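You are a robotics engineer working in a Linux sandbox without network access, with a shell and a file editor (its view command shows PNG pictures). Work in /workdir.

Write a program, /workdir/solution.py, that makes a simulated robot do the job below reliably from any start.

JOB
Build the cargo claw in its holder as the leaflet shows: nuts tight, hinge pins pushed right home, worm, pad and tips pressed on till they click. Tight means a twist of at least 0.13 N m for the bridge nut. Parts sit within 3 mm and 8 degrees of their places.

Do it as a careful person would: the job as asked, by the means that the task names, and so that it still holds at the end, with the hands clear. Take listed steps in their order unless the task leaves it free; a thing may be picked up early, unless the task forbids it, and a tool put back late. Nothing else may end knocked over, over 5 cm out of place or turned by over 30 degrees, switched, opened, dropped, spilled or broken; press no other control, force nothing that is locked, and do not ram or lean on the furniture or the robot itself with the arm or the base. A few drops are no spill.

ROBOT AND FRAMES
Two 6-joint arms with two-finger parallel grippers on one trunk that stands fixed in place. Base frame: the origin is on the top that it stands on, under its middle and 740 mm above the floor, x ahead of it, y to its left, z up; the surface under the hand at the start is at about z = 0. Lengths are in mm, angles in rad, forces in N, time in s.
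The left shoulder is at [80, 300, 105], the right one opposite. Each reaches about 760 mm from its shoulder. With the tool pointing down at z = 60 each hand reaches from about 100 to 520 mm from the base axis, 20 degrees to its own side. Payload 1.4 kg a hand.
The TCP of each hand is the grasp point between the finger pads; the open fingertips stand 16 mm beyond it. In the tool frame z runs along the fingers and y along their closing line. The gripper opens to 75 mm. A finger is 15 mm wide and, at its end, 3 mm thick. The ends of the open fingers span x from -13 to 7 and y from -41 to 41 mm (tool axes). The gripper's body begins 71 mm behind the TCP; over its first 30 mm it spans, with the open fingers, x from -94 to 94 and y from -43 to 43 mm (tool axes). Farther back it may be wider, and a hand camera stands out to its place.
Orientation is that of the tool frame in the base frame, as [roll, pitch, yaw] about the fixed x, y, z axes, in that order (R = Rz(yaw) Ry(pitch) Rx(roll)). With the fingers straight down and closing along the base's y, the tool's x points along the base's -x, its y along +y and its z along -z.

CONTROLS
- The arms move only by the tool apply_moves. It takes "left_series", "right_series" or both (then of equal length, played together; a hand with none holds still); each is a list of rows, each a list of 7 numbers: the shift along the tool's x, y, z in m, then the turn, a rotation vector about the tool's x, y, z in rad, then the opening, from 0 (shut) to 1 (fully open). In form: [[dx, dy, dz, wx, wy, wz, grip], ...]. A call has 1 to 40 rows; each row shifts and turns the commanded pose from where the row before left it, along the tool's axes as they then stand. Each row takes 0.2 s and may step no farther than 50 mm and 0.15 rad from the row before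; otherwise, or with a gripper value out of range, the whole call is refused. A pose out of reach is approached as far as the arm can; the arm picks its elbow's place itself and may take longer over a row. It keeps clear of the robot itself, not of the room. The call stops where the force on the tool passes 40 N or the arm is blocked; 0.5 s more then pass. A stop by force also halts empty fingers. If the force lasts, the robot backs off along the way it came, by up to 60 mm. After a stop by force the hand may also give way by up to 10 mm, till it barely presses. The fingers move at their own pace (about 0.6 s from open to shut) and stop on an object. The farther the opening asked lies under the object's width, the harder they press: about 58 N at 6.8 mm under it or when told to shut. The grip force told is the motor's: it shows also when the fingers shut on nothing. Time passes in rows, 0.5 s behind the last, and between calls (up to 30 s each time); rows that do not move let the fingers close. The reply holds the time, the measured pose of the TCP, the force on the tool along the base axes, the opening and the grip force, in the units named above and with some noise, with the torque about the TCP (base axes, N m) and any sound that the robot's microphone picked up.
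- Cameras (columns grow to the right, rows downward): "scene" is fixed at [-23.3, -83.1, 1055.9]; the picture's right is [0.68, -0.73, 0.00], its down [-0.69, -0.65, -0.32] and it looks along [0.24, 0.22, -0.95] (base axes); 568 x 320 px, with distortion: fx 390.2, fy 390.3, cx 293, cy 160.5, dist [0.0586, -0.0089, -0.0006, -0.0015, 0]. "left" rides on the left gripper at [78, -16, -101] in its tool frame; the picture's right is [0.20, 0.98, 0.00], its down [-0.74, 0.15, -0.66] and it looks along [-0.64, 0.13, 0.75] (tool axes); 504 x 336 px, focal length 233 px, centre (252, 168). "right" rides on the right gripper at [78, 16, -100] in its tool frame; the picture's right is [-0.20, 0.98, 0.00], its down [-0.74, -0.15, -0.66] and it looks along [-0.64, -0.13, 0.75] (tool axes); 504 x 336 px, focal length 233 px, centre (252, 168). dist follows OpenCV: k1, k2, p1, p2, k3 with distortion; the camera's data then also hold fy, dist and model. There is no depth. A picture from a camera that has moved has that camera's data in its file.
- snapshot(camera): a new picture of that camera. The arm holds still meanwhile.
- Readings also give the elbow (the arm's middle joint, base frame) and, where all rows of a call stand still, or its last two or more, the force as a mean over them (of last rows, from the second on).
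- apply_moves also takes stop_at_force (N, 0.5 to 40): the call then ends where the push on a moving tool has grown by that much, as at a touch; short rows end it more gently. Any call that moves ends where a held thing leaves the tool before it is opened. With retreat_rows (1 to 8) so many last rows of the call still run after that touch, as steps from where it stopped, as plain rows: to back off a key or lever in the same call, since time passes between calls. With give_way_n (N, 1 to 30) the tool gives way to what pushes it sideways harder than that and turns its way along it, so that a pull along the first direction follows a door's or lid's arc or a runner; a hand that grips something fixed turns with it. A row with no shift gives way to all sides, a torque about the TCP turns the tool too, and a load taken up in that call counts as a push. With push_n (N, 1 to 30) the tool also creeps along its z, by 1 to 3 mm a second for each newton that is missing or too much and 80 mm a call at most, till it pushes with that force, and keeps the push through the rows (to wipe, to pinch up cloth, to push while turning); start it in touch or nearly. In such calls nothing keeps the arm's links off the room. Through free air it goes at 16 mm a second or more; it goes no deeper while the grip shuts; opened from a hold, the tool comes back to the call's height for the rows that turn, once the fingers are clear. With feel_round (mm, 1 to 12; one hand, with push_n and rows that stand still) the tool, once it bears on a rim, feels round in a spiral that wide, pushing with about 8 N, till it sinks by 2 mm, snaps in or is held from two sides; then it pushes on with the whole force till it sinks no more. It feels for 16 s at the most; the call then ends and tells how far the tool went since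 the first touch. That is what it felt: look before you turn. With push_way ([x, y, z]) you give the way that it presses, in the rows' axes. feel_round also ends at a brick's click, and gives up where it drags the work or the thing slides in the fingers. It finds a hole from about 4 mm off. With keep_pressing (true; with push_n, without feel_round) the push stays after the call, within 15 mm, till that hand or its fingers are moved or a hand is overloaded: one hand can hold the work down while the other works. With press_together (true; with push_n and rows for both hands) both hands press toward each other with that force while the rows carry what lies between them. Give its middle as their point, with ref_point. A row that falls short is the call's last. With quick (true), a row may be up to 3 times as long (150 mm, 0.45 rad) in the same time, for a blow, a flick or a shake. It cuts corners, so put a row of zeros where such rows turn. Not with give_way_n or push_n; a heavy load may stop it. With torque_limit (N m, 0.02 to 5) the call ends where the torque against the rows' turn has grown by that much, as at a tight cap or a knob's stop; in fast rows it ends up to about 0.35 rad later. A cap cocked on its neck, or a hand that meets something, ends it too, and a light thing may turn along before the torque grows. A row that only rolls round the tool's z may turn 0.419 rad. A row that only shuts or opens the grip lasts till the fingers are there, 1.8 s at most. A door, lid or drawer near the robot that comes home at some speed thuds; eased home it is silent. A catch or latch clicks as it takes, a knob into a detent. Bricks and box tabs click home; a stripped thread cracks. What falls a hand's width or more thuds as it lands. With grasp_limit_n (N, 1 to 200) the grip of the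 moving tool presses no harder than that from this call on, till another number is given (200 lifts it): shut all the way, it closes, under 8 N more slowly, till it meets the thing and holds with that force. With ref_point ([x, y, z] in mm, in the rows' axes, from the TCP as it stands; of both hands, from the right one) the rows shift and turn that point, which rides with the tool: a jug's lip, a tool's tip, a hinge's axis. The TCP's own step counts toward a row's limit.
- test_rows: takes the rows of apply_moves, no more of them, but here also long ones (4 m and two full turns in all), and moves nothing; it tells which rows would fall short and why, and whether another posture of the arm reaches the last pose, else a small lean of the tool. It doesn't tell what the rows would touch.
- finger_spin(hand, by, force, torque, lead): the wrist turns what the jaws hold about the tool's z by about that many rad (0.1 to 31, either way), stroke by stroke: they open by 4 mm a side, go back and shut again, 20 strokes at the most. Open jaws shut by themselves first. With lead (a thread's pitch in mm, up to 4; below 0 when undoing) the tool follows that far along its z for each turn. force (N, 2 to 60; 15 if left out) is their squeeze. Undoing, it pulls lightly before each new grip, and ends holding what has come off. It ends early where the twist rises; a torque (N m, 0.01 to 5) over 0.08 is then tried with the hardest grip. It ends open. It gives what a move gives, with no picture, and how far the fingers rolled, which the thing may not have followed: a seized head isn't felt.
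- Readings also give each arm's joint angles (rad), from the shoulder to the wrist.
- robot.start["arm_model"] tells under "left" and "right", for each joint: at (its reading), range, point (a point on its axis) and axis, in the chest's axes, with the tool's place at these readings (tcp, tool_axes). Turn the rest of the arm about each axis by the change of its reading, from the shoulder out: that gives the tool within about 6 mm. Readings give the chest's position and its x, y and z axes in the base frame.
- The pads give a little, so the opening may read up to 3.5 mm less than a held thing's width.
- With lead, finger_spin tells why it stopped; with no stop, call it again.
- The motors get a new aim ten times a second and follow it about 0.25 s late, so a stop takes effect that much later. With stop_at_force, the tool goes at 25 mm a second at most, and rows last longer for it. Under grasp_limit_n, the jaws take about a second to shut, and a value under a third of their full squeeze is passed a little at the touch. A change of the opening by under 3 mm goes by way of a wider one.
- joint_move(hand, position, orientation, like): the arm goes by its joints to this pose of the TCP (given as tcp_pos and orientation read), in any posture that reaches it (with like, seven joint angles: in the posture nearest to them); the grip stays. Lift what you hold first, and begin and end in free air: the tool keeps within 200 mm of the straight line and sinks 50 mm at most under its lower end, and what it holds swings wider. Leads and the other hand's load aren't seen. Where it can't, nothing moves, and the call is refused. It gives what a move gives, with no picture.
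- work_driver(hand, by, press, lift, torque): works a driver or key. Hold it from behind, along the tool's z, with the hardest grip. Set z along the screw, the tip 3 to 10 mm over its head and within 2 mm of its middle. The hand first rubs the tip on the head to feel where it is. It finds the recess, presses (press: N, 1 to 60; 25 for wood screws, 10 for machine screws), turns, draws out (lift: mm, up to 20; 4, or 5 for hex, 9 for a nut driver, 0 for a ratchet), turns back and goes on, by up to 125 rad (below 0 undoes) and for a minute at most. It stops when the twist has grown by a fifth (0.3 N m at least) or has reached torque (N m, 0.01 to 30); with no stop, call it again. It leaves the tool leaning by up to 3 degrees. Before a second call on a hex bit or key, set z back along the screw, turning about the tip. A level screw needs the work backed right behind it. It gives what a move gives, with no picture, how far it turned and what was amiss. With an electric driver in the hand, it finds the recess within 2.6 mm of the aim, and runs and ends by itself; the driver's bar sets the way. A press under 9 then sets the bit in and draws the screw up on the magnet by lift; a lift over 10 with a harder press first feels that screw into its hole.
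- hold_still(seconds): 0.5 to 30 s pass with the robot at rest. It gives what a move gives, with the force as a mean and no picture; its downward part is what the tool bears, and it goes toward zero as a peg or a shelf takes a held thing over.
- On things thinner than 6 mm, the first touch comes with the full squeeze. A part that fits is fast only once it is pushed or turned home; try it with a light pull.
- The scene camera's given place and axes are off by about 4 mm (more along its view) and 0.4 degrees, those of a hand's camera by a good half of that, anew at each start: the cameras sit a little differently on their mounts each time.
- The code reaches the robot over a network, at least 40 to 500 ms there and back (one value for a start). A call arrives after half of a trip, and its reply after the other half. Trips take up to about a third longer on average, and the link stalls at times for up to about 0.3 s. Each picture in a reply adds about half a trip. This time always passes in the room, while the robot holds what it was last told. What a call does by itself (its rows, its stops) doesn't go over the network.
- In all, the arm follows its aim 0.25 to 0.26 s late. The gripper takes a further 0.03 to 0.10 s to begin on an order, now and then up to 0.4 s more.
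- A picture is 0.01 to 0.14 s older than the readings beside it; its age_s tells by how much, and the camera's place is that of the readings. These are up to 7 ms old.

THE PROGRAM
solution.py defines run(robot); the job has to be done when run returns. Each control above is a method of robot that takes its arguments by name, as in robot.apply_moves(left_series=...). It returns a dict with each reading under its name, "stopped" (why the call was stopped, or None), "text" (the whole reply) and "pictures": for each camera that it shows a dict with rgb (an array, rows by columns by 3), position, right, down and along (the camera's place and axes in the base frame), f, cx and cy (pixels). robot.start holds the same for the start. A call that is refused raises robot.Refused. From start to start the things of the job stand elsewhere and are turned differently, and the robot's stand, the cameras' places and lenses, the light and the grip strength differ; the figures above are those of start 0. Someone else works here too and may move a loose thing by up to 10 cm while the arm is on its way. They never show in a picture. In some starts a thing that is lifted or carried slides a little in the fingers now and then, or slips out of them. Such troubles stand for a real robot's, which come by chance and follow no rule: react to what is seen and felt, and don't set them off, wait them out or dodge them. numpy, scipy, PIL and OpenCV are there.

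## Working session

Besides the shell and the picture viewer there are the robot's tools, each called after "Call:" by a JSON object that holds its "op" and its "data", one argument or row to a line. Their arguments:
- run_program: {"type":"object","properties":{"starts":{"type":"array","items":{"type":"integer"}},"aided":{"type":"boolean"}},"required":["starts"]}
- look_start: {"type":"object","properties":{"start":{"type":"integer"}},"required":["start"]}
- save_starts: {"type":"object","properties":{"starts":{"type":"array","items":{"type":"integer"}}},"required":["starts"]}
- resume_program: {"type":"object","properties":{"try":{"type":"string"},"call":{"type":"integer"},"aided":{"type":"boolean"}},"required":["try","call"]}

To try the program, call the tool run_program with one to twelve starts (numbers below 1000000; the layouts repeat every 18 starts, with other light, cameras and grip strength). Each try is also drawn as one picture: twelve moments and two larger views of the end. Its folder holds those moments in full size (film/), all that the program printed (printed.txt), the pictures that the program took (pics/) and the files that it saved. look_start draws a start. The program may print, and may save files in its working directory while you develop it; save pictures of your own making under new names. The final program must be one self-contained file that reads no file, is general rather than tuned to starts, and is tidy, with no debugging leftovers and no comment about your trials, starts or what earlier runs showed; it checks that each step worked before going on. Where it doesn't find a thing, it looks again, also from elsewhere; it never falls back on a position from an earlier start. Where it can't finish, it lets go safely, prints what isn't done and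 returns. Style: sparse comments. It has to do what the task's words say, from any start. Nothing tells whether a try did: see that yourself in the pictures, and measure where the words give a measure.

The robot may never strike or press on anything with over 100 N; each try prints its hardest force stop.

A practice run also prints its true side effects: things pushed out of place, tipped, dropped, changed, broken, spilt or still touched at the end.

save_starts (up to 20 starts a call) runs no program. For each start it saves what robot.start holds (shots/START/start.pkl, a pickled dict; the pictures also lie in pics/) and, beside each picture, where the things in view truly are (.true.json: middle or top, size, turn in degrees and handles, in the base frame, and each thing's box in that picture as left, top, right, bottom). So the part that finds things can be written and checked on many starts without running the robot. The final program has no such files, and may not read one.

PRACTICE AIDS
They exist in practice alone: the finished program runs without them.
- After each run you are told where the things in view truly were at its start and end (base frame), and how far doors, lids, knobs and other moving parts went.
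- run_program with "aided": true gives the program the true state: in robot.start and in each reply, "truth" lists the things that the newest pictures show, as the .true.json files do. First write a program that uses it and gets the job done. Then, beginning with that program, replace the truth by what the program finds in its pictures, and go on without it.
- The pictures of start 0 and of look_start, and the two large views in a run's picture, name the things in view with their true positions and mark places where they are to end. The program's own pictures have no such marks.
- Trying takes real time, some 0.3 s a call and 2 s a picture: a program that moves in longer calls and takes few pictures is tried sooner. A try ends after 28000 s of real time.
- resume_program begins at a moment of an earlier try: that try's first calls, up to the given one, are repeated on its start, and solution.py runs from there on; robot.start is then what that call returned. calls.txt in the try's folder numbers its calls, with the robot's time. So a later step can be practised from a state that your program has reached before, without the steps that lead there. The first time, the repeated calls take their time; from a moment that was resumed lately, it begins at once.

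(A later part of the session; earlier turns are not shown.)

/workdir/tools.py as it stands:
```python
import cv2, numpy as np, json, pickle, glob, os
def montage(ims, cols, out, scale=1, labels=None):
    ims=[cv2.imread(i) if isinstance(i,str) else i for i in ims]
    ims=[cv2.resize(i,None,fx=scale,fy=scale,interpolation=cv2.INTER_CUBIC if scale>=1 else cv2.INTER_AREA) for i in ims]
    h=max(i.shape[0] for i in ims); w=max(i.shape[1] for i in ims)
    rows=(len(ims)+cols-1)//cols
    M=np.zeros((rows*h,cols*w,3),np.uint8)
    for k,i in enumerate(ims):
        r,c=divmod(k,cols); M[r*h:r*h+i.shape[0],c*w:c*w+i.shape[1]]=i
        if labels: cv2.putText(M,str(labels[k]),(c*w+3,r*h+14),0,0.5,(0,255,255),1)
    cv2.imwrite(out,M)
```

```bash
cd /workdir; cat src/f_world.py src/h_bench.py
```

```text
# ---------------------------------------------------------------- where the things are

def lying(kind, T, mm, deg, sink=0.01):
    """Covariance of a thing that rests at T and is unsure in its place and heading alone."""
    A = adjoint(frame(T[:3, :3].T))
    return A @ spread([mm, mm, sink], [0.01, 0.01, 0.01 if kind.round and abs(T[2, 2]) > 0.9 else deg]) @ A.T


class Thing:
    """A shape with an uncertain pose on the table, on another thing or in a hand."""

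    def __init__(self, belief, kind, T, cov):
        self.belief, self.kind, self.block = belief, kind, belief.add(0, 0)
        self.shape, self.middle, self.radius = kind.shape, kind.middle, kind.radius
        self.seat = self.width = None
        self.put(None, T, cov)

    def put(self, parent, T, cov):
        self.parent, self.origin = parent, T
        self.belief.reset(self.block, cov)

    def local(self):
        return self.origin @ twist(self.belief.x[self.block])

    def place(self):
        """The pose, and its world twist per change of the belief."""
        W, G = self.parent.place() if self.parent else (np.eye(4), np.zeros((6, len(self.belief.x))))
        W = W @ self.local()
        G[:, self.block] = adjoint(W)
        return W, G

    def centre(self):
        return apply(self.pose(), self.middle)

    def gap(self, other):
        return norm(self.centre() - other.centre())

    def pose(self):
        if self.parent is None:
            return self.local()
        return (self.parent.tool() if isinstance(self.parent, Arm) else self.parent.pose()) @ self.local()


class View:
    """A fresh picture of a hand camera, in which things can be measured."""

    def __init__(self, arm, things, pic=None):
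        self.arm, self.things, self.belief = arm, things, arm.belief
        self.pic = pic or arm.snapshot()

    def hand(self):
        T = inv(self.arm.lens_pose())
        return [(PALM, T)] + [(JAWS[s], T @ shift(0, s * self.arm.width / 2)) for s in JAWS]

    def others(self, thing, T):
        """The hand, and the things that lie before or behind the one at T."""
        eye, items = inv(self.arm.camera()[0]), self.hand()
        P = apply(T, thing.middle)
        for other in self.things:
            if other is not thing:
                U = eye @ other.pose()
                Q = apply(U, other.middle)
                if rad(angle(P, Q)) < 1.2 * (thing.radius / norm(P) + other.radius / norm(Q)) + 0.05:
                    items.append((other.shape, U))
        return items

    def blur(self, thing, T):
        """Covariance of what a model's flaws make of a fitted pose; depth is the least sure."""
        P = apply(T, thing.middle)
        along, scale = T[:3, :3].T @ unit(P), norm(P) / self.pic.f
        cov = spread(0.15 * scale + 0.03, np.degrees(0.2 * scale / thing.radius))
        cov[:3, :3] += np.outer(along, along) * ((0.8 if thing.kind in PARTS else 0.12) * scale * norm(P) / thing.radius) ** 2
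        A = adjoint(shift(*thing.middle))
        return A @ cov @ A.T

    def spacing(self, thing, T):
        return float(np.clip(thing.radius * self.pic.f / norm(apply(T, thing.middle)) / 25, 1.3, 3))

    def fit(self, thing, slack=0):
        """Fits a thing about where it is believed to be, give or take a further covariance."""
        (C, eye), (W, G) = self.arm.camera(), thing.place()
        H, T = adjoint(inv(W)) @ (G - eye), inv(C) @ W
        cov, P = H @ self.belief.P @ H.T + self.blur(thing, T) + slack, apply(T, thing.middle)
        J = (np.eye(3) - np.outer(unit(P), unit(P))) @ T[:3, :3] @ np.c_[np.eye(3), -skew(thing.middle)]
        reach = 3 * np.sqrt(np.linalg.eigvalsh(J @ cov @ J.T)[-1]) * self.pic.f / max(P[2], 30)
        step = self.spacing(thing, T)
        if reach > 5:
            fit = search_fit(self.pic, thing.shape, T, cov, self.others(thing, T), min(reach, 60), step=step)
        else:
            fit = Fit(self.pic, thing.shape, T, cov, self.others(thing, T), step=step)
        fit.H, fit.before, fit.change = H, cov, untwist(inv(T) @ fit.T)
        fit.shown, fit.tinted, _, _, fit.bare = self.likeness(thing.kind, fit.T, self.others(thing, fit.T))
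        fit.alike = fit.count > 15 and (fit.tinted > 0.5 or (fit.score > 0.55 and fit.bare < 0.35))
        return fit

    def take(self, fit):
        """Learns from a fit; the less so, the farther the linear model has had to stretch."""
        stretch = min(0.3, 2 * norm(fit.change[3:]) + norm(fit.change[:3]) / 300)
        self.belief.absorb(fit.H, fit.before, fit.change, fit.cov + stretch ** 2 * (fit.before - fit.cov))
        return stretch

    def measure(self, thing, score=0.45, surprise=6.0, again=True):
        """Fits a thing and, if the fit is good, learns from it."""
        fit = self.fit(thing)
        fit.good = fit.alike and fit.score > score and fit.surprise < surprise
        if fit.good and self.take(fit) > 0.08 and again:
            self.measure(thing, score, surprise, False)
        return fit

    def measure_jaws(self):
        """Learns from the sight of the jaws' blades how the camera sits on the hand."""
        blades = Shape([s for side in JAWS for s in placed(shift(0, side * self.arm.width / 2), JAWS[side].solids[:4])])
        T, H = inv(self.arm.lens_pose()), np.zeros((6, len(self.belief.x)))
        H[:, self.arm.mount] = -adjoint(inv(T))
        cov = H @ self.belief.P @ H.T + spread(0.15, 0.1)
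        fit = search_fit(self.pic, blades, T, cov, [(PALM, T)], 14)
        if fit.score > 0.45 and fit.surprise < 6:
            self.belief.absorb(H, cov, untwist(inv(T) @ fit.T), fit.cov)
        return fit

    def sees(self, thing, margin=0):
        P = apply(inv(self.arm.camera()[0]) @ thing.pose(), thing.middle)
        return 40 < P[2] and norm(P) < 560 and self.pic.inside(self.pic.project(P), -margin * thing.radius * self.pic.f / P[2])

    def covered(self, things=None):
        """The pixels that the hand and the known things account for."""
        eye, mask = inv(self.arm.camera()[0]), np.zeros(self.pic.rgb.shape[:2], np.uint8)
        for shape, T in self.hand() + [(thing.shape, eye @ thing.pose()) for thing in (self.things if things is None else things)]:
            for V, _ in shape.solids:
                P = apply(T, V)
                if P[:, 2].min() > 20:
                    cv2.fillConvexPoly(mask, cv2.convexHull(np.round(self.pic.project(P)).astype(np.int32)), 1)
        return grown(mask, 2)

    def likeness(self, kind, T, others=(), covered=None):
        """How much of a thing at T is in sight, how much of that has its tints, how much of its surroundings
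        is table, the middle of its leading tints, and how much of its place is table."""
        P = apply(T, kind.shape.V)
        grid = self.pic.window(P)
        if grid.size < 18 or P[:, 2].min() < 20:
            return 0, 0, 0, None, 0
        rays, (u, v) = self.pic.rays(grid.reshape(-1, 2)), np.moveaxis(grid, -1, 0)
        depth, solid, _ = kind.shape.cast(T, rays)
        body, material = np.isfinite(depth).reshape(u.shape), kind.shape.material[solid].reshape(u.shape)
        plain = (first_hits(others, rays)[0] >= depth).reshape(u.shape) if covered is None else ~covered[v, u]
        tint, core, ring = self.pic.tints[v, u], grown(body, -1) & plain, grown(body, 3) & ~grown(body, 1) & plain
        leading = body & plain & (SHOWS[material] & kind.key).any(-1) & ~SHOWS[material, 0]
        if not core.any() or not leading.any():
            return 0, 0, 0, None, 0
        shown = (body & plain).sum() / body.sum() * self.pic.inside(self.pic.project(P), 0).mean()
        clean, bare = (tint[ring] == 0).sum() / (ring.sum() + 1), (tint[core] == 0).mean()
        return shown, SHOWS[material, tint][core].mean(), clean, grid[leading].mean(0), bare

    def ground(self, uv, height):
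        """The point at some height that a pixel shows."""
        C = self.arm.camera()[0]
        ray = C[:3, :3] @ self.pic.rays(np.asarray(uv, float))
        return C[:3, 3] + ray * (height - C[2, 3]) / min(ray[2], -0.05)

    def patches(self, kind, covered):
        """Middles of the unexplained patches that have a kind's tints and about its size."""
        mask = grown(grown(kind.key[self.pic.tints] & ~covered, -1), 1)
        _, _, boxes, middles = cv2.connectedComponentsWithStats(mask.astype(np.uint8))
        eye = self.arm.camera()[0][:3, 3]
        for (_, _, width, height, area), uv in zip(boxes[1:], middles[1:]):
            spot = self.ground(uv, 10)
            scale = norm(spot - eye) / self.pic.f / norm(self.pic.rays(uv))
            if norm(spot - eye) < min(520, 2 * eye[2]) and spot[0] > -40 and area > 15:
                if 0.3 < np.sqrt(area) * scale / kind.radius and max(width, height) * scale / kind.radius < 3.6:
                    yield uv

    def doubt(self, W):
        """Covariance of the camera's pose, as it shows in a thing at W."""
        H = adjoint(inv(W)) @ self.arm.camera()[1]
        return H @ self.belief.P @ H.T

    def guesses(self, kind, uv, covered):
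        """The best fits of a kind, in any of its ways of lying, to the patch at uv."""
        C, rough = self.arm.camera()[0], []
        for rest in kind.rests:
            middle = apply(rest, kind.middle)
            W = moved(rest, self.ground(uv, middle[2]) - middle)
            for last in (False, False, True)[kind in PARTS:]:
                shown, tinted, clean, at, _ = self.likeness(kind, inv(C) @ W, covered=covered)
                if at is not None and not last:
                    W = moved(W, self.ground(uv, middle[2]) - self.ground(at, middle[2]))
            rough.append((tinted * clean * (shown > 0.4), W))
        for rating, W in sorted(rough, key=lambda pair: -pair[0])[:3]:
            if rating > 0.3:
                probe, T = Thing(Belief(), kind, W, 0), inv(C) @ W
                cov = lying(kind, W, 3 + kind.radius / 6, 10, 1) + self.doubt(W)
                fit = search_fit(self.pic, kind.shape, T, cov, self.others(probe, T), 5 + kind.radius / 6, step=self.spacing(probe, T))
                shown, tinted, clean = self.likeness(kind, fit.T, covered=covered)[:3]
                if shown > 0.6 and fit.count > 18 and fit.score > 0.55 and fit.score * tinted * clean > (0.5 if kind in PARTS else 0.36):
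                    found, middle = C @ fit.T, apply(W, kind.middle)
                    turn = rot(UP * rotvec(found[:3, :3] @ W[:3, :3].T)) @ W[:3, :3]
                    spot = self.ground(self.pic.project(apply(fit.T, kind.middle)), middle[2])
                    yield fit.score * tinted * clean, kind, frame(turn, spot - turn @ kind.middle)

    def adopt(self, kind, W):
        """Adds a thing at W if the picture bears it out."""
        thing = Thing(self.belief, kind, W, lying(kind, W, 15, 5))
        if self.measure(thing, 0.55, 4.5).good:
            self.things[:] = [old for old in self.things if old.parent or old.gap(thing) > 0.5 * min(kind.radius, old.radius)]
            self.things.append(thing)

    def discover(self, kinds, near=None):
        covered, eye = self.covered(), inv(self.arm.camera()[0])
        found = [guess for kind in kinds for uv in self.patches(kind, covered)
                 if near is None or norm(self.ground(uv, 10) - near) < 640 for guess in self.guesses(kind, uv, covered)]
        taken = []
        for _, kind, W in sorted(found, key=lambda guess: -guess[0]):
            P = apply(eye @ W, kind.middle)
            if all(rad(angle(P, other)) > 0.8 * radius / norm(other) for other, radius in taken):
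                taken.append((P, kind.radius))
                self.adopt(kind, W)

    def discover_fingers(self, rack):
        for slot in SLOTS:
            poses = rack.pose() @ slot @ RACK.turns
            probes = [Thing(self.belief, FINGER, W, lying(FINGER, W, 1.5, 1.5, 0.2) + spread(0.01, 1)) for W in poses
                      if not any(old.kind is FINGER and norm(old.pose()[:3, 3] - W[:3, 3]) < 20 for old in self.things)]
            fits = [(self.fit(probe), probe) for probe in probes if self.sees(probe)]
            fit, probe = max(fits, key=lambda pair: pair[0].score * pair[0].tinted, default=(None, None))
            if fit and fit.shown > 0.6 and fit.score > 0.5 and fit.tinted > 0.7:
                self.take(fit)
                self.things.append(probe)

    def study(self):
        """Measures the known things in sight, forgets loose ones that are gone, and adds new ones."""
        for thing in sorted(self.things, key=lambda thing: -thing.radius):
            if thing.parent is None and self.sees(thing, thing.kind not in PARTS) and (thing.kind not in PARTS or self.sure()):
                fit = self.measure(thing)
                if thing.kind in PARTS and not fit.good and fit.shown > 0.75 and fit.bare > 0.5:
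                    self.things.remove(thing)
        for kind in (HOLDER, RACK):
            if not any(thing.kind is kind for thing in self.things):
                self.discover([kind])
        for thing in list(self.things):
            if thing.kind is RACK and self.sure():
                self.discover_fingers(thing)
            if thing.kind is HOLDER and self.sure():
                self.discover(PARTS, thing.centre())

    def sure(self):
        """Whether the camera's tilt is known well enough to tell small things apart by their places."""
        return np.trace(self.doubt(np.eye(4))[3:5, 3:5]) < rad(1.2) ** 2
# ---------------------------------------------------------------- looking about

STANCES = np.array([turn_z(way) @ turn_y(-tilt) @ pointing(roll - way, 0) for tilt in (0, 15, 30, 45, 60)
                    for way in range(0, 360, 30 if tilt else 360) for roll in range(0, 360, 20)])
CELLS = np.moveaxis(np.mgrid[0:900:10, -1000:1000:10, 0:1][..., 0], 0, -1) + np.array([5.0, 5, 0])
NEAR, AJAR = 430, 12


class Bench:
    """The two arms, and what they know of the table."""

    def __init__(self, robot):
        self.robot, self.belief, self.rng = robot, Belief(), np.random.default_rng(1)
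        self.arms = [Arm(robot, name, self.belief) for name in ("left", "right")]
        self.things, self.active, self.hands = [], None, self.arms
        self.seen, self.table, self.wood = np.zeros((3, *CELLS.shape[:2]), bool)
        sides = [arm.tool()[1, 3] for arm in self.arms]
        self.ends = [min(sides[1] - 90, -NEAR), max(sides[0] + 90, NEAR)]

    def all(self, kind):
        return [thing for thing in self.things if thing.kind is kind]

    def loose(self, kind):
        return [thing for thing in self.all(kind) if thing.parent is None]

    def surroundings(self):
        """Solids that stand for the camera pole, the arms' feet and all that has not been seen to be bare table."""
        solids = [rod(52, 0, 1000)] + [rod(60, 0, 150, *arm.link.base[:2]) for arm in self.arms]
        solids += [box(-300, 900, -1000, self.ends[0], 0, 1000), box(-300, 900, self.ends[1], 1000, 0, 1000)]
        if not (self.all(HOLDER) and self.all(RACK)):
            solids.append(box(150, NEAR, -1000, 1000, 0, 112))
        elif len(self.all(FINGER)) < FINGER.count:
            solids.append(apply(self.all(RACK)[0].pose(), box(-36, 36, -98, 98, 0, 112)))
        free = self.table | (CELLS[..., 0] < NEAR)
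        for thing in self.all(HOLDER) + self.all(RACK):
            V = apply(thing.pose(), thing.shape.V)[:, 1::-1] - CELLS[0, 0, 1::-1]
            free |= grown(cv2.fillConvexPoly(np.uint8(free) * 0, cv2.convexHull(np.int32(V / 10)), 1), 2)
        free = grown(grown(free, 4), -4)
        fronts = 10 * np.argmin(np.vstack([free[:, ::2] & free[:, 1::2], np.zeros(100, bool)]), axis=0)
        for x, y in zip(fronts, range(-1000, 1000, 20)):
            # Behind the holder stands the leaflet, which leans back.
            leans = any(abs(y - holder.centre()[1]) < 220 for holder in self.all(HOLDER))
            solids += [box(x + 0.5 * z, 900, y, y + 20, 0, z + 35) for z in range(0, 221, 20)] if leans else [box(x, 900, y, y + 20, 0, 255)]
        return solids

    def terrain(self, arm, without=None, ghosts=()):
        """What an arm must keep clear of, less one thing and with some (kind, pose) that are not there yet."""
        items = [(thing.kind, thing.pose()) for thing in self.things if thing not in (without, arm.held)]
        solids = [apply(T, V) for kind, T in [*items, *ghosts] for V, _ in kind.shape.solids]
        other = self.arms[arm is self.arms[0]]
        q = self.parked(other)
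        links = other.link.points(q)[1:, None] + 1.2 * LINK_GIRTH
        solids += [apply(other.tool(q), hand_points(AJAR)), links.reshape(-1, 3)]
        return Terrain(self.surroundings() + solids)

    def load_points(self, arm, width):
        points = hand_points(width)[::2]
        return np.vstack([points, apply(arm.held.local(), arm.held.kind.points)]) if arm.held else points

    def parked(self, arm):
        return np.array([0.15 * np.sign(arm.link.base[1]), -0.45, 1.25, 1.6, 0, 0])

    def use(self, arm):
        """Parks the arm that worked last, if it is not this one."""
        if self.active not in (None, arm):
            self.travel(self.active, self.parked(self.active), AJAR)
        self.active = arm

    def travel(self, arm, goal, opening=None):
        self.use(arm)
        legs = self.terrain(arm).route(arm, goal, self.load_points(arm, max(arm.width, opening or 0)), self.rng)
        log("  travel", arm.name, [float(c) for _, c in legs])  #dev
        for k, (q, clear) in enumerate(legs):
            late = k == 0 and len(legs) > 1 and clear < 20
            if not arm.follow([q], np.interp(clear, [2.5, 20], [70, 220]), None if late else opening, int(q is legs[-1][0])):
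                raise Setback("the arm was stopped on its way")

    def wake(self):
        """Raises both hands, and lets each camera learn its mount from the sight of its jaws."""
        for arm in self.arms:
            rise = arm.link.solve(moved(arm.link.pose(arm.q), 70 * UP))
            parked = self.parked(arm)
            arm.follow([arm.within_limits(rise), np.r_[rise[0], parked[1:]]], rest=0)
            arm.follow([parked], rest=0)
            for opening in (arm.WIDEST, 40, AJAR):
                arm.wait(2, opening)
                View(arm, self.things).measure_jaws()

    def look(self, arm):
        """Takes a picture and learns what it shows of the table."""
        view = View(arm, self.things)
        view.study()
        eye = view.arm.camera()[0]
        P = apply(inv(eye), CELLS.reshape(-1, 3)).reshape(CELLS.shape)
        uv, covered, far = view.pic.project(P), view.covered(), norm(P, axis=2)
        shown = view.pic.inside(uv) & (P[..., 2] > 0) & (far < 1.75 * eye[2, 3])
        u, v = np.round(uv[shown]).astype(int).T
        self.table[shown] |= ~covered[v, u] & (view.pic.tints[v, u] == 0)
        self.wood[shown] |= grown(RACK.key[view.pic.tints] & ~covered, -2)[v, u]
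        if view.sure() == bool(self.all(HOLDER)):
            plain = ~grown(view.covered(()), 12)[v, u] & view.pic.inside(uv[shown], 18)
            self.seen[shown] |= plain & (far[shown] < 470) & (far[shown] > 1.05 * eye[2, 3])
        rows = CELLS[0, self.table[:60].sum(0) > 8, 1].tolist()
        self.ends = [min([self.ends[0], *rows]), max([self.ends[1], *rows])]
        return view

    def look_at(self, point, distance, arms=None, unlike=()):
        """Looks at a point from above, if possible not from the directions in unlike. Returns the view, or None."""
        choices = []
        for arm in arms or self.hands:
            spot = apply(arm.lens, distance * unit([0, -0.2, 1]))
            poses = frame(STANCES[:, :3, :3], point - STANCES[:, :3, :3] @ spot)
            Q = arm.joints_for(poses)
            keep = arm.link.room(Q) > 0.08
            keep[keep] = self.terrain(arm).around(arm, Q[keep], self.load_points(arm, arm.width), 3) >= 20
            for q, eye in zip(Q[keep], poses[keep] @ arm.lens):
                sight = unit(point - eye[:3, 3])
                cost = (angle(sight, -UP) / 30) ** 2 + 0.5 * norm((q - arm.q) * [1, 1, 1, 1, 1, 0.5]) + abs(q[4]) / 2
                cost += 1.5 * (arm is not self.active) + sum(max(0, 4 - angle(sight, old) / 10) for old in unlike)
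                choices.append((cost, arm, q, sight))
        if not choices:
            return None
        _, arm, q, sight = min(choices, key=lambda choice: choice[0])
        self.travel(arm, q, None if arm.held else AJAR)
        view = self.look(arm)
        view.sight = sight
        return view

    def search(self, centre, done):
        """Looks over the unseen table, outward from centre, until done(). Tells whether that came about."""
        reach, off = np.min([norm(CELLS - arm.link.base, axis=2) for arm in self.hands], 0), norm((CELLS - centre)[..., :2], axis=2)
        within = (reach < 640) & (reach > 90) & (norm(CELLS, axis=2) > 60) & (CELLS[..., 0] < 640) & (off < 700)
        aimed = np.zeros_like(self.seen)
        while not done():
            wanted = ~self.seen * (CELLS[..., 1] > self.ends[0] - 60) * (CELLS[..., 1] < self.ends[1] + 60)
            wanted = within / (1 + (off / 300) ** 2) * (wanted + 30 * self.wood * (not self.all(RACK)))
            gain = cv2.GaussianBlur(wanted, (0, 0), 8, borderType=cv2.BORDER_CONSTANT) * (wanted > 0) * ~aimed
            if gain.max() < 0.004:
                return False
            spot = CELLS.reshape(-1, 3)[gain.argmax()]
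            aimed |= norm(CELLS - spot, axis=2) < 70
            view = any(self.look_at(spot, distance) for distance in (310, 400, 230))
            log("search", spot, view, "%.3f" % gain.max(), len(self.things))  #dev
        return True

    def look_round(self, point, distances, arms=None, done=lambda: False):
        """Looks at a point from one side after another, until done(). Returns the number of looks."""
        sights = []
        for distance in distances:
            view = None if done() else self.look_at(point, distance, arms, sights)
            sights += [view.sight] if view else []
        return len(sights)

    def survey(self):
        """Finds the holder and the rack, gauges both arms on the holder, then finds the parts."""
        for _ in range(2):
            self.seen[:] = False
            self.search(np.array([300.0, 0, 0]), lambda: self.all(HOLDER) and self.all(RACK))
        if not (self.all(HOLDER) and self.all(RACK)):
            raise Setback("the holder or the rack was not found")
        self.holder, self.rack = self.all(HOLDER)[0], self.all(RACK)[0]
        self.hands = [arm for arm in sorted(self.arms, key=lambda arm: arm is not self.active)
                      if self.look_round(self.holder.centre(), (200, 260, 200), [arm]) > 1]
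        self.look_round(self.rack.centre(), (290, 250, 330, 290), done=lambda: len(self.all(FINGER)) == FINGER.count)
        self.search(self.holder.centre(), lambda: all(len(self.all(kind)) >= kind.count for kind in PARTS))
```

```bash
cd /workdir; cat src/c_fit.py; cat lib.py; cat lg v.py; ls; ls runs
```

```text
# ---------------------------------------------------------------- fitting shapes to pictures

class Picture:
    """One picture of a hand camera, with its colour gradients."""

    def __init__(self, data):
        self.rgb = np.asarray(data["rgb"], np.uint8)
        self.f = float(data["f"])
        self.centre = np.array([data["cx"], data["cy"]], float) - 0.5
        self.size = np.array(self.rgb.shape[1::-1])
        self.smooth = cv2.GaussianBlur(self.rgb.astype(np.float32) @ CHANNELS.T, (0, 0), 0.6)
        gain = (110 / (cv2.blur(self.smooth[..., 0], (9, 9)) + 30))[..., None] ** 0.6 / 32
        self.gx = cv2.Scharr(self.smooth, -1, 1, 0) * gain
        self.gy = cv2.Scharr(self.smooth, -1, 0, 1) * gain
        self.floor = max(1.2, 1.6 * float(np.median(norm(self.gx[::3, ::3], axis=2))))

    def project(self, X):
        return self.f * X[..., :2] / np.maximum(X[..., 2:], 1e-3) + self.centre

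    def rays(self, uv):
        return np.concatenate([(uv - self.centre) / self.f, np.ones(np.shape(uv)[:-1] + (1,))], -1)

    def inside(self, uv, margin=3):
        return ((uv > margin) & (uv < self.size - 1 - margin)).all(-1)

    @cached_property
    def direction_maps(self):
        """Evidence of an edge across each of eight directions."""
        xx, xy, yy = (np.einsum("ijk,ijk->ij", *pair) for pair in itertools.combinations_with_replacement((self.gx, self.gy), 2))
        turns = np.arange(8, dtype=np.float32) * np.float32(np.pi / 4)
        across = [np.sqrt(abs(xx + yy + (xx - yy) * np.cos(a) + 2 * xy * np.sin(a)) / 2) for a in turns]
        excess = [np.maximum(across[k] - across[k - 4] - 0.5 * self.floor, 0) for k in range(8)]
        return [cv2.GaussianBlur(s / (s + 5), (0, 0), 1.0) for s in excess]

    @cached_property
    def tints(self):
        """The tint number of each pixel. The table is the bluest of the large light areas."""
        rgb = cv2.GaussianBlur(self.rgb.astype(np.float32), (0, 0), 0.7)
        sample = rgb[::4, ::4][rgb[::4, ::4, 1] > min(75, rgb[::4, ::4, 1].mean())] + 1
        warmth = np.log(sample[:, 0] / sample[:, 2])
        mode = np.percentile(warmth, 8, method="nearest")
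        for _ in range(3):
            near = abs(warmth - mode) < 0.05
            mode = warmth[near].mean()
        rgb *= np.float32(MATERIALS["table"][0] / np.median(sample[near], axis=0))
        r, g, b = cv2.split(np.log(rgb + 12))
        traits = (r + g + b) / 3, r - b, g - (r + b) / 2
        return np.argmin([np.log(1 + sum(((t - m) / s) ** 2 for t, m, s in zip(traits, mean, sd)) / 5)
                          + float(np.log(sd).sum()) / 4 for mean, sd in TINTS.values()], axis=0)

    def window(self, X, most=900):
        """An even grid of pixels over some points and their surroundings."""
        uv = self.project(X)
        rim = 4 + 0.1 * np.ptp(uv, axis=0).max()
        low, high = (np.clip(end, 0, self.size).astype(int) for end in (uv.min(0) - rim, uv.max(0) + rim + 1))
        step = int(np.sqrt(np.prod(high - low) / most)) + 1
        return np.moveaxis(np.mgrid[low[0]:high[0]:step, low[1]:high[1]:step], 0, -1)


def grown(mask, by):
    """A mask widened by so many pixels, or narrowed if by is below zero."""
    change = cv2.dilate if by > 0 else cv2.erode
    return change(mask.astype(np.uint8), np.ones((2 * abs(by) + 1,) * 2, np.uint8)) > 0


def first_hits(items, rays):
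    """Depth, item number, solid, material and normal of what camera rays meet among (shape, pose) items."""
    n = len(rays)
    depth, item, solid = np.full(n, np.inf), np.full(n, -1), np.zeros(n, int)
    material, normal = np.zeros(n, int), np.zeros((n, 3))
    for k, (shape, T) in enumerate(items):
        d, s, nrm = shape.cast(T, rays)
        m = d < depth
        depth[m], item[m], solid[m], material[m], normal[m] = d[m], k, s[m], shape.material[s[m]], nrm[m]
    return depth, item, solid, material, normal


class Outline:
    """The visible edge points of a shape at a pose, and the edges that the picture has near them."""

    def __init__(self, pic, shape, T, others=(), step=2.5):
        self.pic = pic
        edge, t = shape.edge_points(T, pic.f, step)
        A, B = shape.V[shape.ends[edge, 0]], shape.V[shape.ends[edge, 1]]
        X = A + (B - A) * t[:, None]
        P = apply(T, X)
        uv = pic.project(P)
        d = pic.project(apply(T, X + (B - A) * 0.01)) - uv
        n = np.c_[-d[:, 1], d[:, 0]] / (norm(d, axis=1)[:, None] + 1e-12)
        keep = np.flatnonzero(pic.inside(uv) & (P[:, 2] > 20))
        edge, t, X, P, uv, n = (a[keep] for a in (edge, t, X, P, uv, n))
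        hits = first_hits([(shape, T), *others], pic.rays(np.vstack([uv - 0.5 * n, uv + 0.5 * n])))
        depth, item, solid, material, normal = (a.reshape(2, len(uv), *a.shape[1:]) for a in hits)
        z = P[:, 2]
        own = (item == 0) & (solid == shape.owner[edge]) & (depth < z * 1.04)
        hidden = ((depth < z * 0.985) & ~own).any(0)
        depth = np.minimum(depth, 1e4)
        crease = (normal[0] * normal[1]).sum(1) < 0.85
        differs = material[0] != material[1]
        seen = own.any(0) & ~hidden & (differs | crease | (abs(depth[0] - depth[1]) > 0.05 * z))
        self.edge, self.t, self.X, self.uv, self.n = (a[seen] for a in (edge, t, X, uv, n))
        material = material[:, seen]
        self.rim = (item[0] != item[1])[seen]
        self.weight = np.where(differs[seen], 1.0, 0.6)
        self.change = COLOUR[material[1]] - COLOUR[material[0]]
        sure = np.where(STEADY[material].all(0), 25, 75)
        self.change[abs(self.change[:, 0]) < sure, 0] = 0
        self.change[norm(self.change, axis=1) < 18] = 0

    def __len__(self):
        return len(self.X)

    def best_shifts(self, reach, count=1):
        """Whole-pixel shifts that lay the outline best on the picture's edges, with their scores."""
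        maps, total = self.pic.direction_maps, np.zeros((2 * reach + 1,) * 2, np.float32)
        maps = [cv2.copyMakeBorder(m, *[reach] * 4, cv2.BORDER_CONSTANT, value=0.1) for m in maps]
        way = np.round(np.arctan2(self.n[:, 1], self.n[:, 0]) * 8 / np.pi).astype(int) % 8
        for (u, v), k, w in zip(np.round(self.uv).astype(int), way, self.weight):
            total += np.float32(w) * maps[k][v:v + 2 * reach + 1, u:u + 2 * reach + 1]
        peaks = np.argwhere(total >= cv2.dilate(total, np.ones((7, 7), np.uint8)))
        peaks = peaks[np.argsort(-total[peaks[:, 0], peaks[:, 1]])[:count]]
        return [(np.array([u, v]) - reach, total[v, u] / self.weight.sum()) for v, u in peaks]

    def search(self, reach):
        """Finds the edge candidates along each normal."""
        pic, s = self.pic, np.arange(-reach, reach + 0.1, 0.5)
        at = (self.uv[:, None] + self.n[:, None] * s[None, :, None]).astype(np.float32)
        gx, gy = (cv2.remap(g, at, None, cv2.INTER_CUBIC, borderMode=cv2.BORDER_CONSTANT) for g in (pic.gx, pic.gy))
        nx, ny = self.n[:, :1, None], self.n[:, 1:, None]
        g = gx * nx + gy * ny
        size, stray = norm(g, axis=2), norm(gy * nx - gx * ny, axis=2)
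        e = self.change / (norm(self.change, axis=1)[:, None] + 1e-9)
        g[self.change[:, 0] == 0, :, 0] *= 0.25
        agree = np.einsum("ijk,ik->ij", g, e) / (norm(g, axis=2) + 1e-9)
        gate = np.where(self.change.any(1)[:, None], np.clip((agree + 0.3) / 0.7, 0.03, 1), 1)
        left, mid, right = size[:, :-2], size[:, 1:-1], size[:, 2:]
        strength = np.maximum(mid - 0.8 * stray[:, 1:-1] - 0.7 * pic.floor, 0)
        strength = strength / (strength + 4) * gate[:, 1:-1] * ((mid >= left) & (mid > right))
        offset = s[1:-1] + 0.25 * (left - right) / np.minimum(left - 2 * mid + right, -1e-6)
        top = np.argsort(-strength, axis=1)[:, :4]
        self.strength = np.take_along_axis(strength, top, 1)
        self.offset = np.clip(np.take_along_axis(offset, top, 1), -reach, reach)

    def match(self, T, sigma):
        """Residuals, their weights and their derivatives by a twist of the shape."""
        P = apply(T, self.X)
        gap = self.offset - ((self.pic.project(P) - self.uv) * self.n).sum(1)[:, None]
        like = self.strength * np.exp(-0.5 * (gap / sigma) ** 2)
        share = like / (like.sum(1)[:, None] + 0.12)
        w = share.sum(1)
        residual = (share * gap).sum(1) / (w + 1e-9)
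        g = np.c_[self.n, -(self.n * P[:, :2]).sum(1) / P[:, 2]] * (self.pic.f / P[:, 2:]) @ T[:3, :3]
        return residual, w * self.weight, np.c_[g, np.cross(self.X, g)]


class Fit:
    """A shape's pose in the camera, refined from a prior (T0, cov) by the picture's edges."""

    def __init__(self, pic, shape, T0, cov, others=(), start=None, rounds=(3.0, 1.5), step=2.5, noise=0.8):
        prior = inv(cov)
        self.T = T0 if start is None else start
        self.score, self.count, self.info, self.surprise = 0.0, 0, np.zeros((6, 6)), 0.0
        for wide in rounds:
            line = self.line = Outline(pic, shape, self.T, others, step)
            if len(line) < 6:
                self.score = 0.0
                return
            line.search(2 * wide + 1)
            for sigma in np.geomspace(wide, max(0.7, wide / 2.5), 6):
                r, w, J = line.match(self.T, sigma)
                self.info = J.T @ (J * w[:, None]) / noise ** 2
                pull = J.T @ (w * r) / noise ** 2 - prior @ untwist(inv(T0) @ self.T)
                self.T = self.T @ twist(np.linalg.solve(self.info + prior, pull))
            self.residual, self.w, _ = line.match(self.T, 0.7)
            self.score, self.count = self.w.sum() / line.weight.sum(), len(line)
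        off = untwist(inv(T0) @ self.T)
        self.surprise = float(np.sqrt(off @ prior @ off))
        self.cov = inv(self.info + prior)


def search_fit(pic, shape, T0, cov, others=(), reach=20, tries=2, step=2.5):
    """Like Fit, but first slides the outline over the picture by up to reach pixels."""
    line = Outline(pic, shape, T0, others, 1.6 * step)
    if len(line) < 6:
        return Fit(pic, shape, T0, cov, others, step=step)
    line.search(2)
    J = line.match(T0, 1)[2]
    gain = np.linalg.solve(J.T @ J + inv(cov), J.T @ line.n)
    fits, shifts = [], line.best_shifts(int(reach), tries)
    for d, score in shifts:
        if score > 0.8 * shifts[0][1]:
            fits.append(Fit(pic, shape, T0, cov, others, T0 @ twist(gain @ d), (4.0, 2.5, 1.3), step))
    return max(fits, key=lambda f: f.score - 0.01 * f.surprise)
import glob,os,sys,pickle,time
sys.path.insert(0,'/workdir')
for _f in sorted(glob.glob('/workdir/src/*.py')): exec(compile(open(_f).read(),_f,'exec'))
from tools import montage
np.set_printoptions(precision=2,suppress=True,linewidth=170)
def draw(pic,lines,k=3,win=None,gam=0.7):
    im=pic.rgb[:,:,::-1]
    if win is None: win=(0,0,504,336)
    x0,y0,w,h=win
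    M=np.array([[k,0,-k*x0+(k-1)/2],[0,k,-k*y0+(k-1)/2]],float)
    o=cv2.warpAffine(im,M,(int(w*k),int(h*k)),flags=cv2.INTER_CUBIC); o=(255*np.clip(o/230.,0,1)**gam).astype(np.uint8)
    for uv,c in lines:
        for i,p in enumerate(uv):
            q=M@[p[0],p[1],1]
            if abs(q).max()>1e4: continue
            cc=c if isinstance(c,tuple) else ((0,200,0) if c[i]>0.3 else (0,0,255))
            cv2.circle(o,(int(q[0]*8),int(q[1]*8)),8,cc,-1,cv2.LINE_AA,3)
    return o
def fituv(f): return (f.line.pic.project(apply(f.T,f.line.X)),f.w)
class Fake:
    def __init__(s,n): s.start=pickle.load(open(f'/workdir/shots/{n}/start.pkl','rb'))
DOWN=np.diag([-1,1,-1.])
def lean(a,t,p=(0,0,0),roll=0): return frame((turn_z(a)@turn_y(-t)@turn_z(roll))[:3,:3]@DOWN,p)
def which(robot):
    p=robot.start['pictures']['scene']['position']
    return int(np.argmin([np.linalg.norm(pickle.load(open(f'/workdir/shots/{s}/start.pkl','rb'))['pictures']['scene']['position']-p) for s in range(18)]))
def notes(t): return [l for l in t.split('\n') if l.strip() and not any(l.startswith(k) for k in ('clock','left_','right_','chest')) and 'allow a turn' not in l]
LOG=open('log.txt','w') if 'runs' in os.getcwd() else sys.stdout
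def log(*a): print(*a,file=LOG,flush=True)
RECORD=[]
class Spy:
    "wraps the robot: keeps the last truth"
    def __init__(s,robot): s.r=robot; s.start=robot.start; s.Refused=robot.Refused; s.truth=robot.start.get('truth'); s.clock=0; s.calls=0
    def __getattr__(s,k):
        f=getattr(s.r,k)
        def g(*a,**kw):
            r=f(*a,**kw); s.calls+=1; s.last=r; s.clock=r.get('clock',s.clock)
            if k=='snapshot': s.truth=r.get('truth')
            return r
        return g
def record(v,b,**kw):
    A=v.arm; os.makedirs('mine',exist_ok=True); j=os.path.abspath('mine/%03d.png'%len(RECORD)); cv2.imwrite(j,v.pic.rgb[:,:,::-1],[cv2.IMWRITE_PNG_COMPRESSION,1])
    RECORD.append(dict(h=A.name,png=j,f=v.pic.f,c=v.pic.centre+0.5,q=[a.q.copy() for a in b.arms],way=A.way.copy(),w=[a.width for a in b.arms],truth=b.robot.truth,C=A.camera()[0],**kw))
def replay(b,r):
    for a,q,w in zip(b.arms,r['q'],r['w']): a.note(a.link.pose(q)); a.width=w
    A=b.arms[r['h']=='right']; A.way=r['way'].copy()
    return A,Picture(dict(rgb=rgb_of(r),f=r['f'],cx=r['c'][0],cy=r['c'][1]))
def refine(builder,P,obs,fixed=(),iters=4,psig=3.0,wide=2.0,verbose=True):
    """obs: list of dict(pic,T,T0,cov,others). joint fit of parameters and poses"""
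    keys=[k for k in P if k not in fixed]; P=dict(P); P0=dict(P)
    for it in range(iters):
        sh=Shape(builder(P)); dV=[]
        for k in keys:
            Q=dict(P); Q[k]+=0.01; dV.append((np.vstack([V for V,_ in builder(Q)])-sh.V)/0.01)
        dV=np.array(dV); A=np.eye(len(keys))/psig**2; b=np.array([(P0[k]-P[k]) for k in keys])/psig**2; sc=[]
        for o in obs:
            f=Fit(o['pic'],sh,o['T0'],o['cov'],o.get('others',()),o['T'],(wide if it<iters-2 else 1.2,),step=o.get('step',2.5))
            o['T']=f.T; o['fit']=f; l=f.line; sc.append(f.score)
            if f.count<6: continue
            r,w,J=l.match(f.T,wide*0.7 if it<iters-2 else 0.8)
            e=sh.ends[l.edge]; dX=dV[:,e[:,0]]*(1-l.t)[None,:,None]+dV[:,e[:,1]]*l.t[None,:,None]
            K=np.einsum('knj,nj->nk',dX,J[:,:3]); pr=inv(o['cov'])
            Hjj=J.T@(J*w[:,None])+pr; Hjk=J.T@(K*w[:,None]); gj=J.T@(w*r)-pr@untwist(inv(o['T0'])@f.T)
            A+=K.T@(K*w[:,None])-Hjk.T@np.linalg.solve(Hjj,Hjk); b+=K.T@(w*r)-Hjk.T@np.linalg.solve(Hjj,gj)
        d=np.linalg.solve(A,b)
        for k,x in zip(keys,d): P[k]+=x
    sd=np.sqrt(np.diag(inv(A)))
    if verbose: print('score',np.mean(sc).round(3),', '.join('%s=%.2f'%(k,P[k])+('?' if s>0.25 else '') for k,s in zip(keys,sd)))
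    return P
def G(p): return type('o',(),p)
SH={'bearing bridge':'bridge','bridge nut':'nut','bronze bush':'bush','claw servo':'servo','hinge pin':'pin','palm pad':'pad','rubber tip':'tip','toothed finger':'finger','worm gear':'worm'}
def tpose(t):
    "pose of my model from a truth entry (upright things)"
    n=SH[t['name']]; c=t['centre']; y=t['yaw']; T=shift(c[0],c[1],t['foot_top_z'][0])
    if n=='servo': return T@turn_z(y+90)@shift(0,-10.1)
    if n=='finger': return T@turn_z(y)@shift(1.3)
    if n=='bridge': return T@turn_z(y+90)
    if n=='pin': return shift(*c)@turn_z(y+90)@shift(1)
    return T@turn_z(y)
class Rec:
    def __init__(s,d): s.start=pickle.load(open(d+'/start.pkl','rb')); s.rec=pickle.load(open(d+'/rec.pkl','rb'))
    def truths(s):
        T={}
        for r in s.rec:
            for t in r['truth'] or []:
                if t['name'] in SH: T[(t['name'],tuple(t['centre']))]=t
        return [T[k] for k in sorted(T)]
DBG=[]
def spy_views(b):
    "record every view"
    old=View.__init__
    def init(v,arm,things,pic=None):
        old(v,arm,things,pic)
        if pic is None: record(v,b,tag=sys._getframe(1).f_code.co_name,clock=b.robot.clock)
    View.__init__=init
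def truth_error(b,TR):
    o=[]
    for th in b.things:
        m=[t for t in TR if SH.get(t['name'])==th.kind.name and norm(tpose(t)[:3,3]-th.pose()[:3,3])<25]
        if m:
            e=tpose(m[0])[:3,3]-th.pose()[:3,3]; dy=0 if th.kind.round else wrap(yaw_of(tpose(m[0]))-yaw_of(th.pose()),360/len(th.kind.turns) if th.kind is not PIN else 360)
            if norm(e)>3.5 or abs(dy)>4: o.append('%s e%.0f y%.0f'%(th.kind.name,norm(e),dy))
        else: o.append('%s@%s/%.0f'%(th.kind.name,th.pose()[:2,3].round().astype(int),yaw_of(th.pose())))
    return ' '.join(o)
def dump(b,name='bench.pkl'):
    r=b.robot; b.robot=None
    for a in b.arms: a.robot=None
    class P(pickle.Pickler):
        def persistent_id(s,o):
            if isinstance(o,Kind): return ('k',o.name)
            if isinstance(o,Shape):
                for k in KINDS.values():
                    if k.shape is o: return ('s',k.name)
    P(open(name,'wb')).dump(b); b.robot=r
    for a in b.arms: a.robot=r
def undump(name,robot=None):
    class U(pickle.Unpickler):
        def persistent_load(s,p): return KINDS[p[1]] if p[0]=='k' else KINDS[p[1]].shape
    b=U(open(name,'rb')).load(); b.robot=robot
    for a in b.arms: a.robot=robot
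    return b
KINDS={k.name:k for k in PARTS+[HOLDER,RACK]}
SHOWN=[0]
def show(view,fits):
    "log the fits of a view and keep a picture of them"
    SHOWN[0]+=1; n=len(RECORD)-1
    log('    #%d'%n,' '.join('%s:%.2f/%.1f%s'%(t.kind.name,f.score,f.surprise,'' if f.good else '!') for t,f in fits), (untwist(inv(shift(*PINCH))@fits[0][0].local())[:3] if isinstance(fits[0][0].parent,Arm) else ''))
    if RECORD: RECORD[-1]['fits']=[(t.kind.name,f.T,f.good,f.line.pic.project(apply(f.T,f.line.X)).astype(np.float32),getattr(f,'w',np.zeros(len(f.line))).astype(np.float32)) for t,f in fits]; RECORD[-1]['items']=[(t.kind.name,inv(view.arm.camera()[0])@t.pose()) for t in view.things]; RECORD[-1]['lens']=view.arm.lens_pose()
def tell(b,part):
    m=[t for t in getattr(b.robot,'truth',None) or [] if SH.get(t['name'])==part.kind.name and norm(t['centre']-part.centre())<25]
    return [{k:t[k] for k in ('centre','yaw','foot_top_z')} for t in m]
def checkpoint(b):
    if 'runs' in os.getcwd():
        n=b.robot.calls; dump(b,'bench%d.pkl'%n); log('CHECKPOINT',n,b.robot.clock,'cpu %.0f'%time.process_time()); pickle.dump(RECORD,open('rec.pkl','wb'))

def rgb_of(r): return cv2.imread(r['png'])[:,:,::-1].copy() if isinstance(r['png'],str) else cv2.imdecode(r['png'],1)
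def pic_of(r): return Picture(dict(rgb=rgb_of(r),f=r['f'],cx=r['c'][0],cy=r['c'][1]))
def resume(robot,path):
    "continue from a checkpoint pickle"
    robot=Spy(robot); b=undump('/workdir/runs/'+path,robot); robot.calls=int(re.findall(r'\d+',path)[-1]); robot.clock=robot.start['clock']; spy_views(b)
    for a in b.arms:
        if not hasattr(a,'flex'): a.flex,a.strain=b.belief.add(0,a.FLEX/2),np.zeros(6)
    return b
#!/bin/bash
# lg run from [n] [extra-exclude]
f=$(ls -d runs/$1)/log.txt
sed -n "/$2/,\$p" $f | grep -v -E "^search|^  align \(|^    #|^  travel${4:+|$4}" | sed -E "s/np.float64//g; s/array//g; s/([0-9]\.[0-9])[0-9]+/\1/g; s/[][(),']/ /g; s/ +/ /g; s/-0\. /0 /g" | cut -c1-${W:-170} | head -${3:-60}
"v.py run idx,idx,.. [zoom]: pictures with fitted outlines about the held part"
from lib import *
d=glob.glob('runs/'+sys.argv[1])[0]; R=pickle.load(open(d+'/rec.pkl','rb')); r0=float(sys.argv[3]) if len(sys.argv)>3 else 70; ims=[]
for i in sys.argv[2].split(','):
    plain=i.endswith('p'); i=int(i.rstrip('p')); r=R[i]; pic=pic_of(r); F=r.get('fits',[])
    F0=[f for f in F if f[0]!='holder']
    c=pic.project(apply(F0[0][1],KINDS[F0[0][0]].middle)) if F0 and r0<160 else pic.centre
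    im=draw(pic,[] if plain else [(f[3],f[4]) for f in F],190/r0,(c[0]-r0,c[1]-r0,2*r0,2*r0))[:378,:378].copy() if r0<160 else draw(pic,[] if plain else [(f[3],f[4]) for f in F],1.5)
    cv2.putText(im,str(i),(5,20),0,0.7,(0,0,255),2); ims.append(im)
n=min(len(ims),4 if r0<160 else 2)
while len(ims)%n: ims.append(0*ims[0])
cv2.imwrite('v/a.png',np.vstack([np.hstack(ims[k:k+n]) for k in range(0,len(ims),n)]))
__pycache__
ba0.py
bak
cal2.pkl
cal3.pkl
calib1.py
calib2.py
calib3.py
calib3b.py
calib4.py
calib5.py
core.py
crop1.py
d1.py
d2.py
d6.py
dev.py
drive.py
fake.py
findh.py
finger.pkl
fv.pkl
geo.py
h0.pkl
h1.pkl
h2.pkl
holders.pkl
jaw.pkl
kin.py
layouts.pkl
lg
lib.py
mf.py
mh.py
mj.py
mklay.py
mklay0.py
mp.py
p1.py
p2.py
parts.pkl
pics
q.py
runs
shots
sim0.py
solution.py
src
start0
t1.py
t2.py
t3.py
t4.py
t5.py
t6.py
tools.py
tri.py
truth.py
v
v.py
002_start5
003_start0
004_start0
005_start0
006_start0
007_start12
007_start13
007_start15
007_start2
007_start5
007_start9
008_start12
008_start9
009_start0
009_start1
009_start11
009_start3
009_start4
009_start8
010_start0
010_start1
010_start11
010_start13
010_start3
010_start8
011_start0
011_start1
011_start13
012_start0
012_start13
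012_start3
013_start13
```

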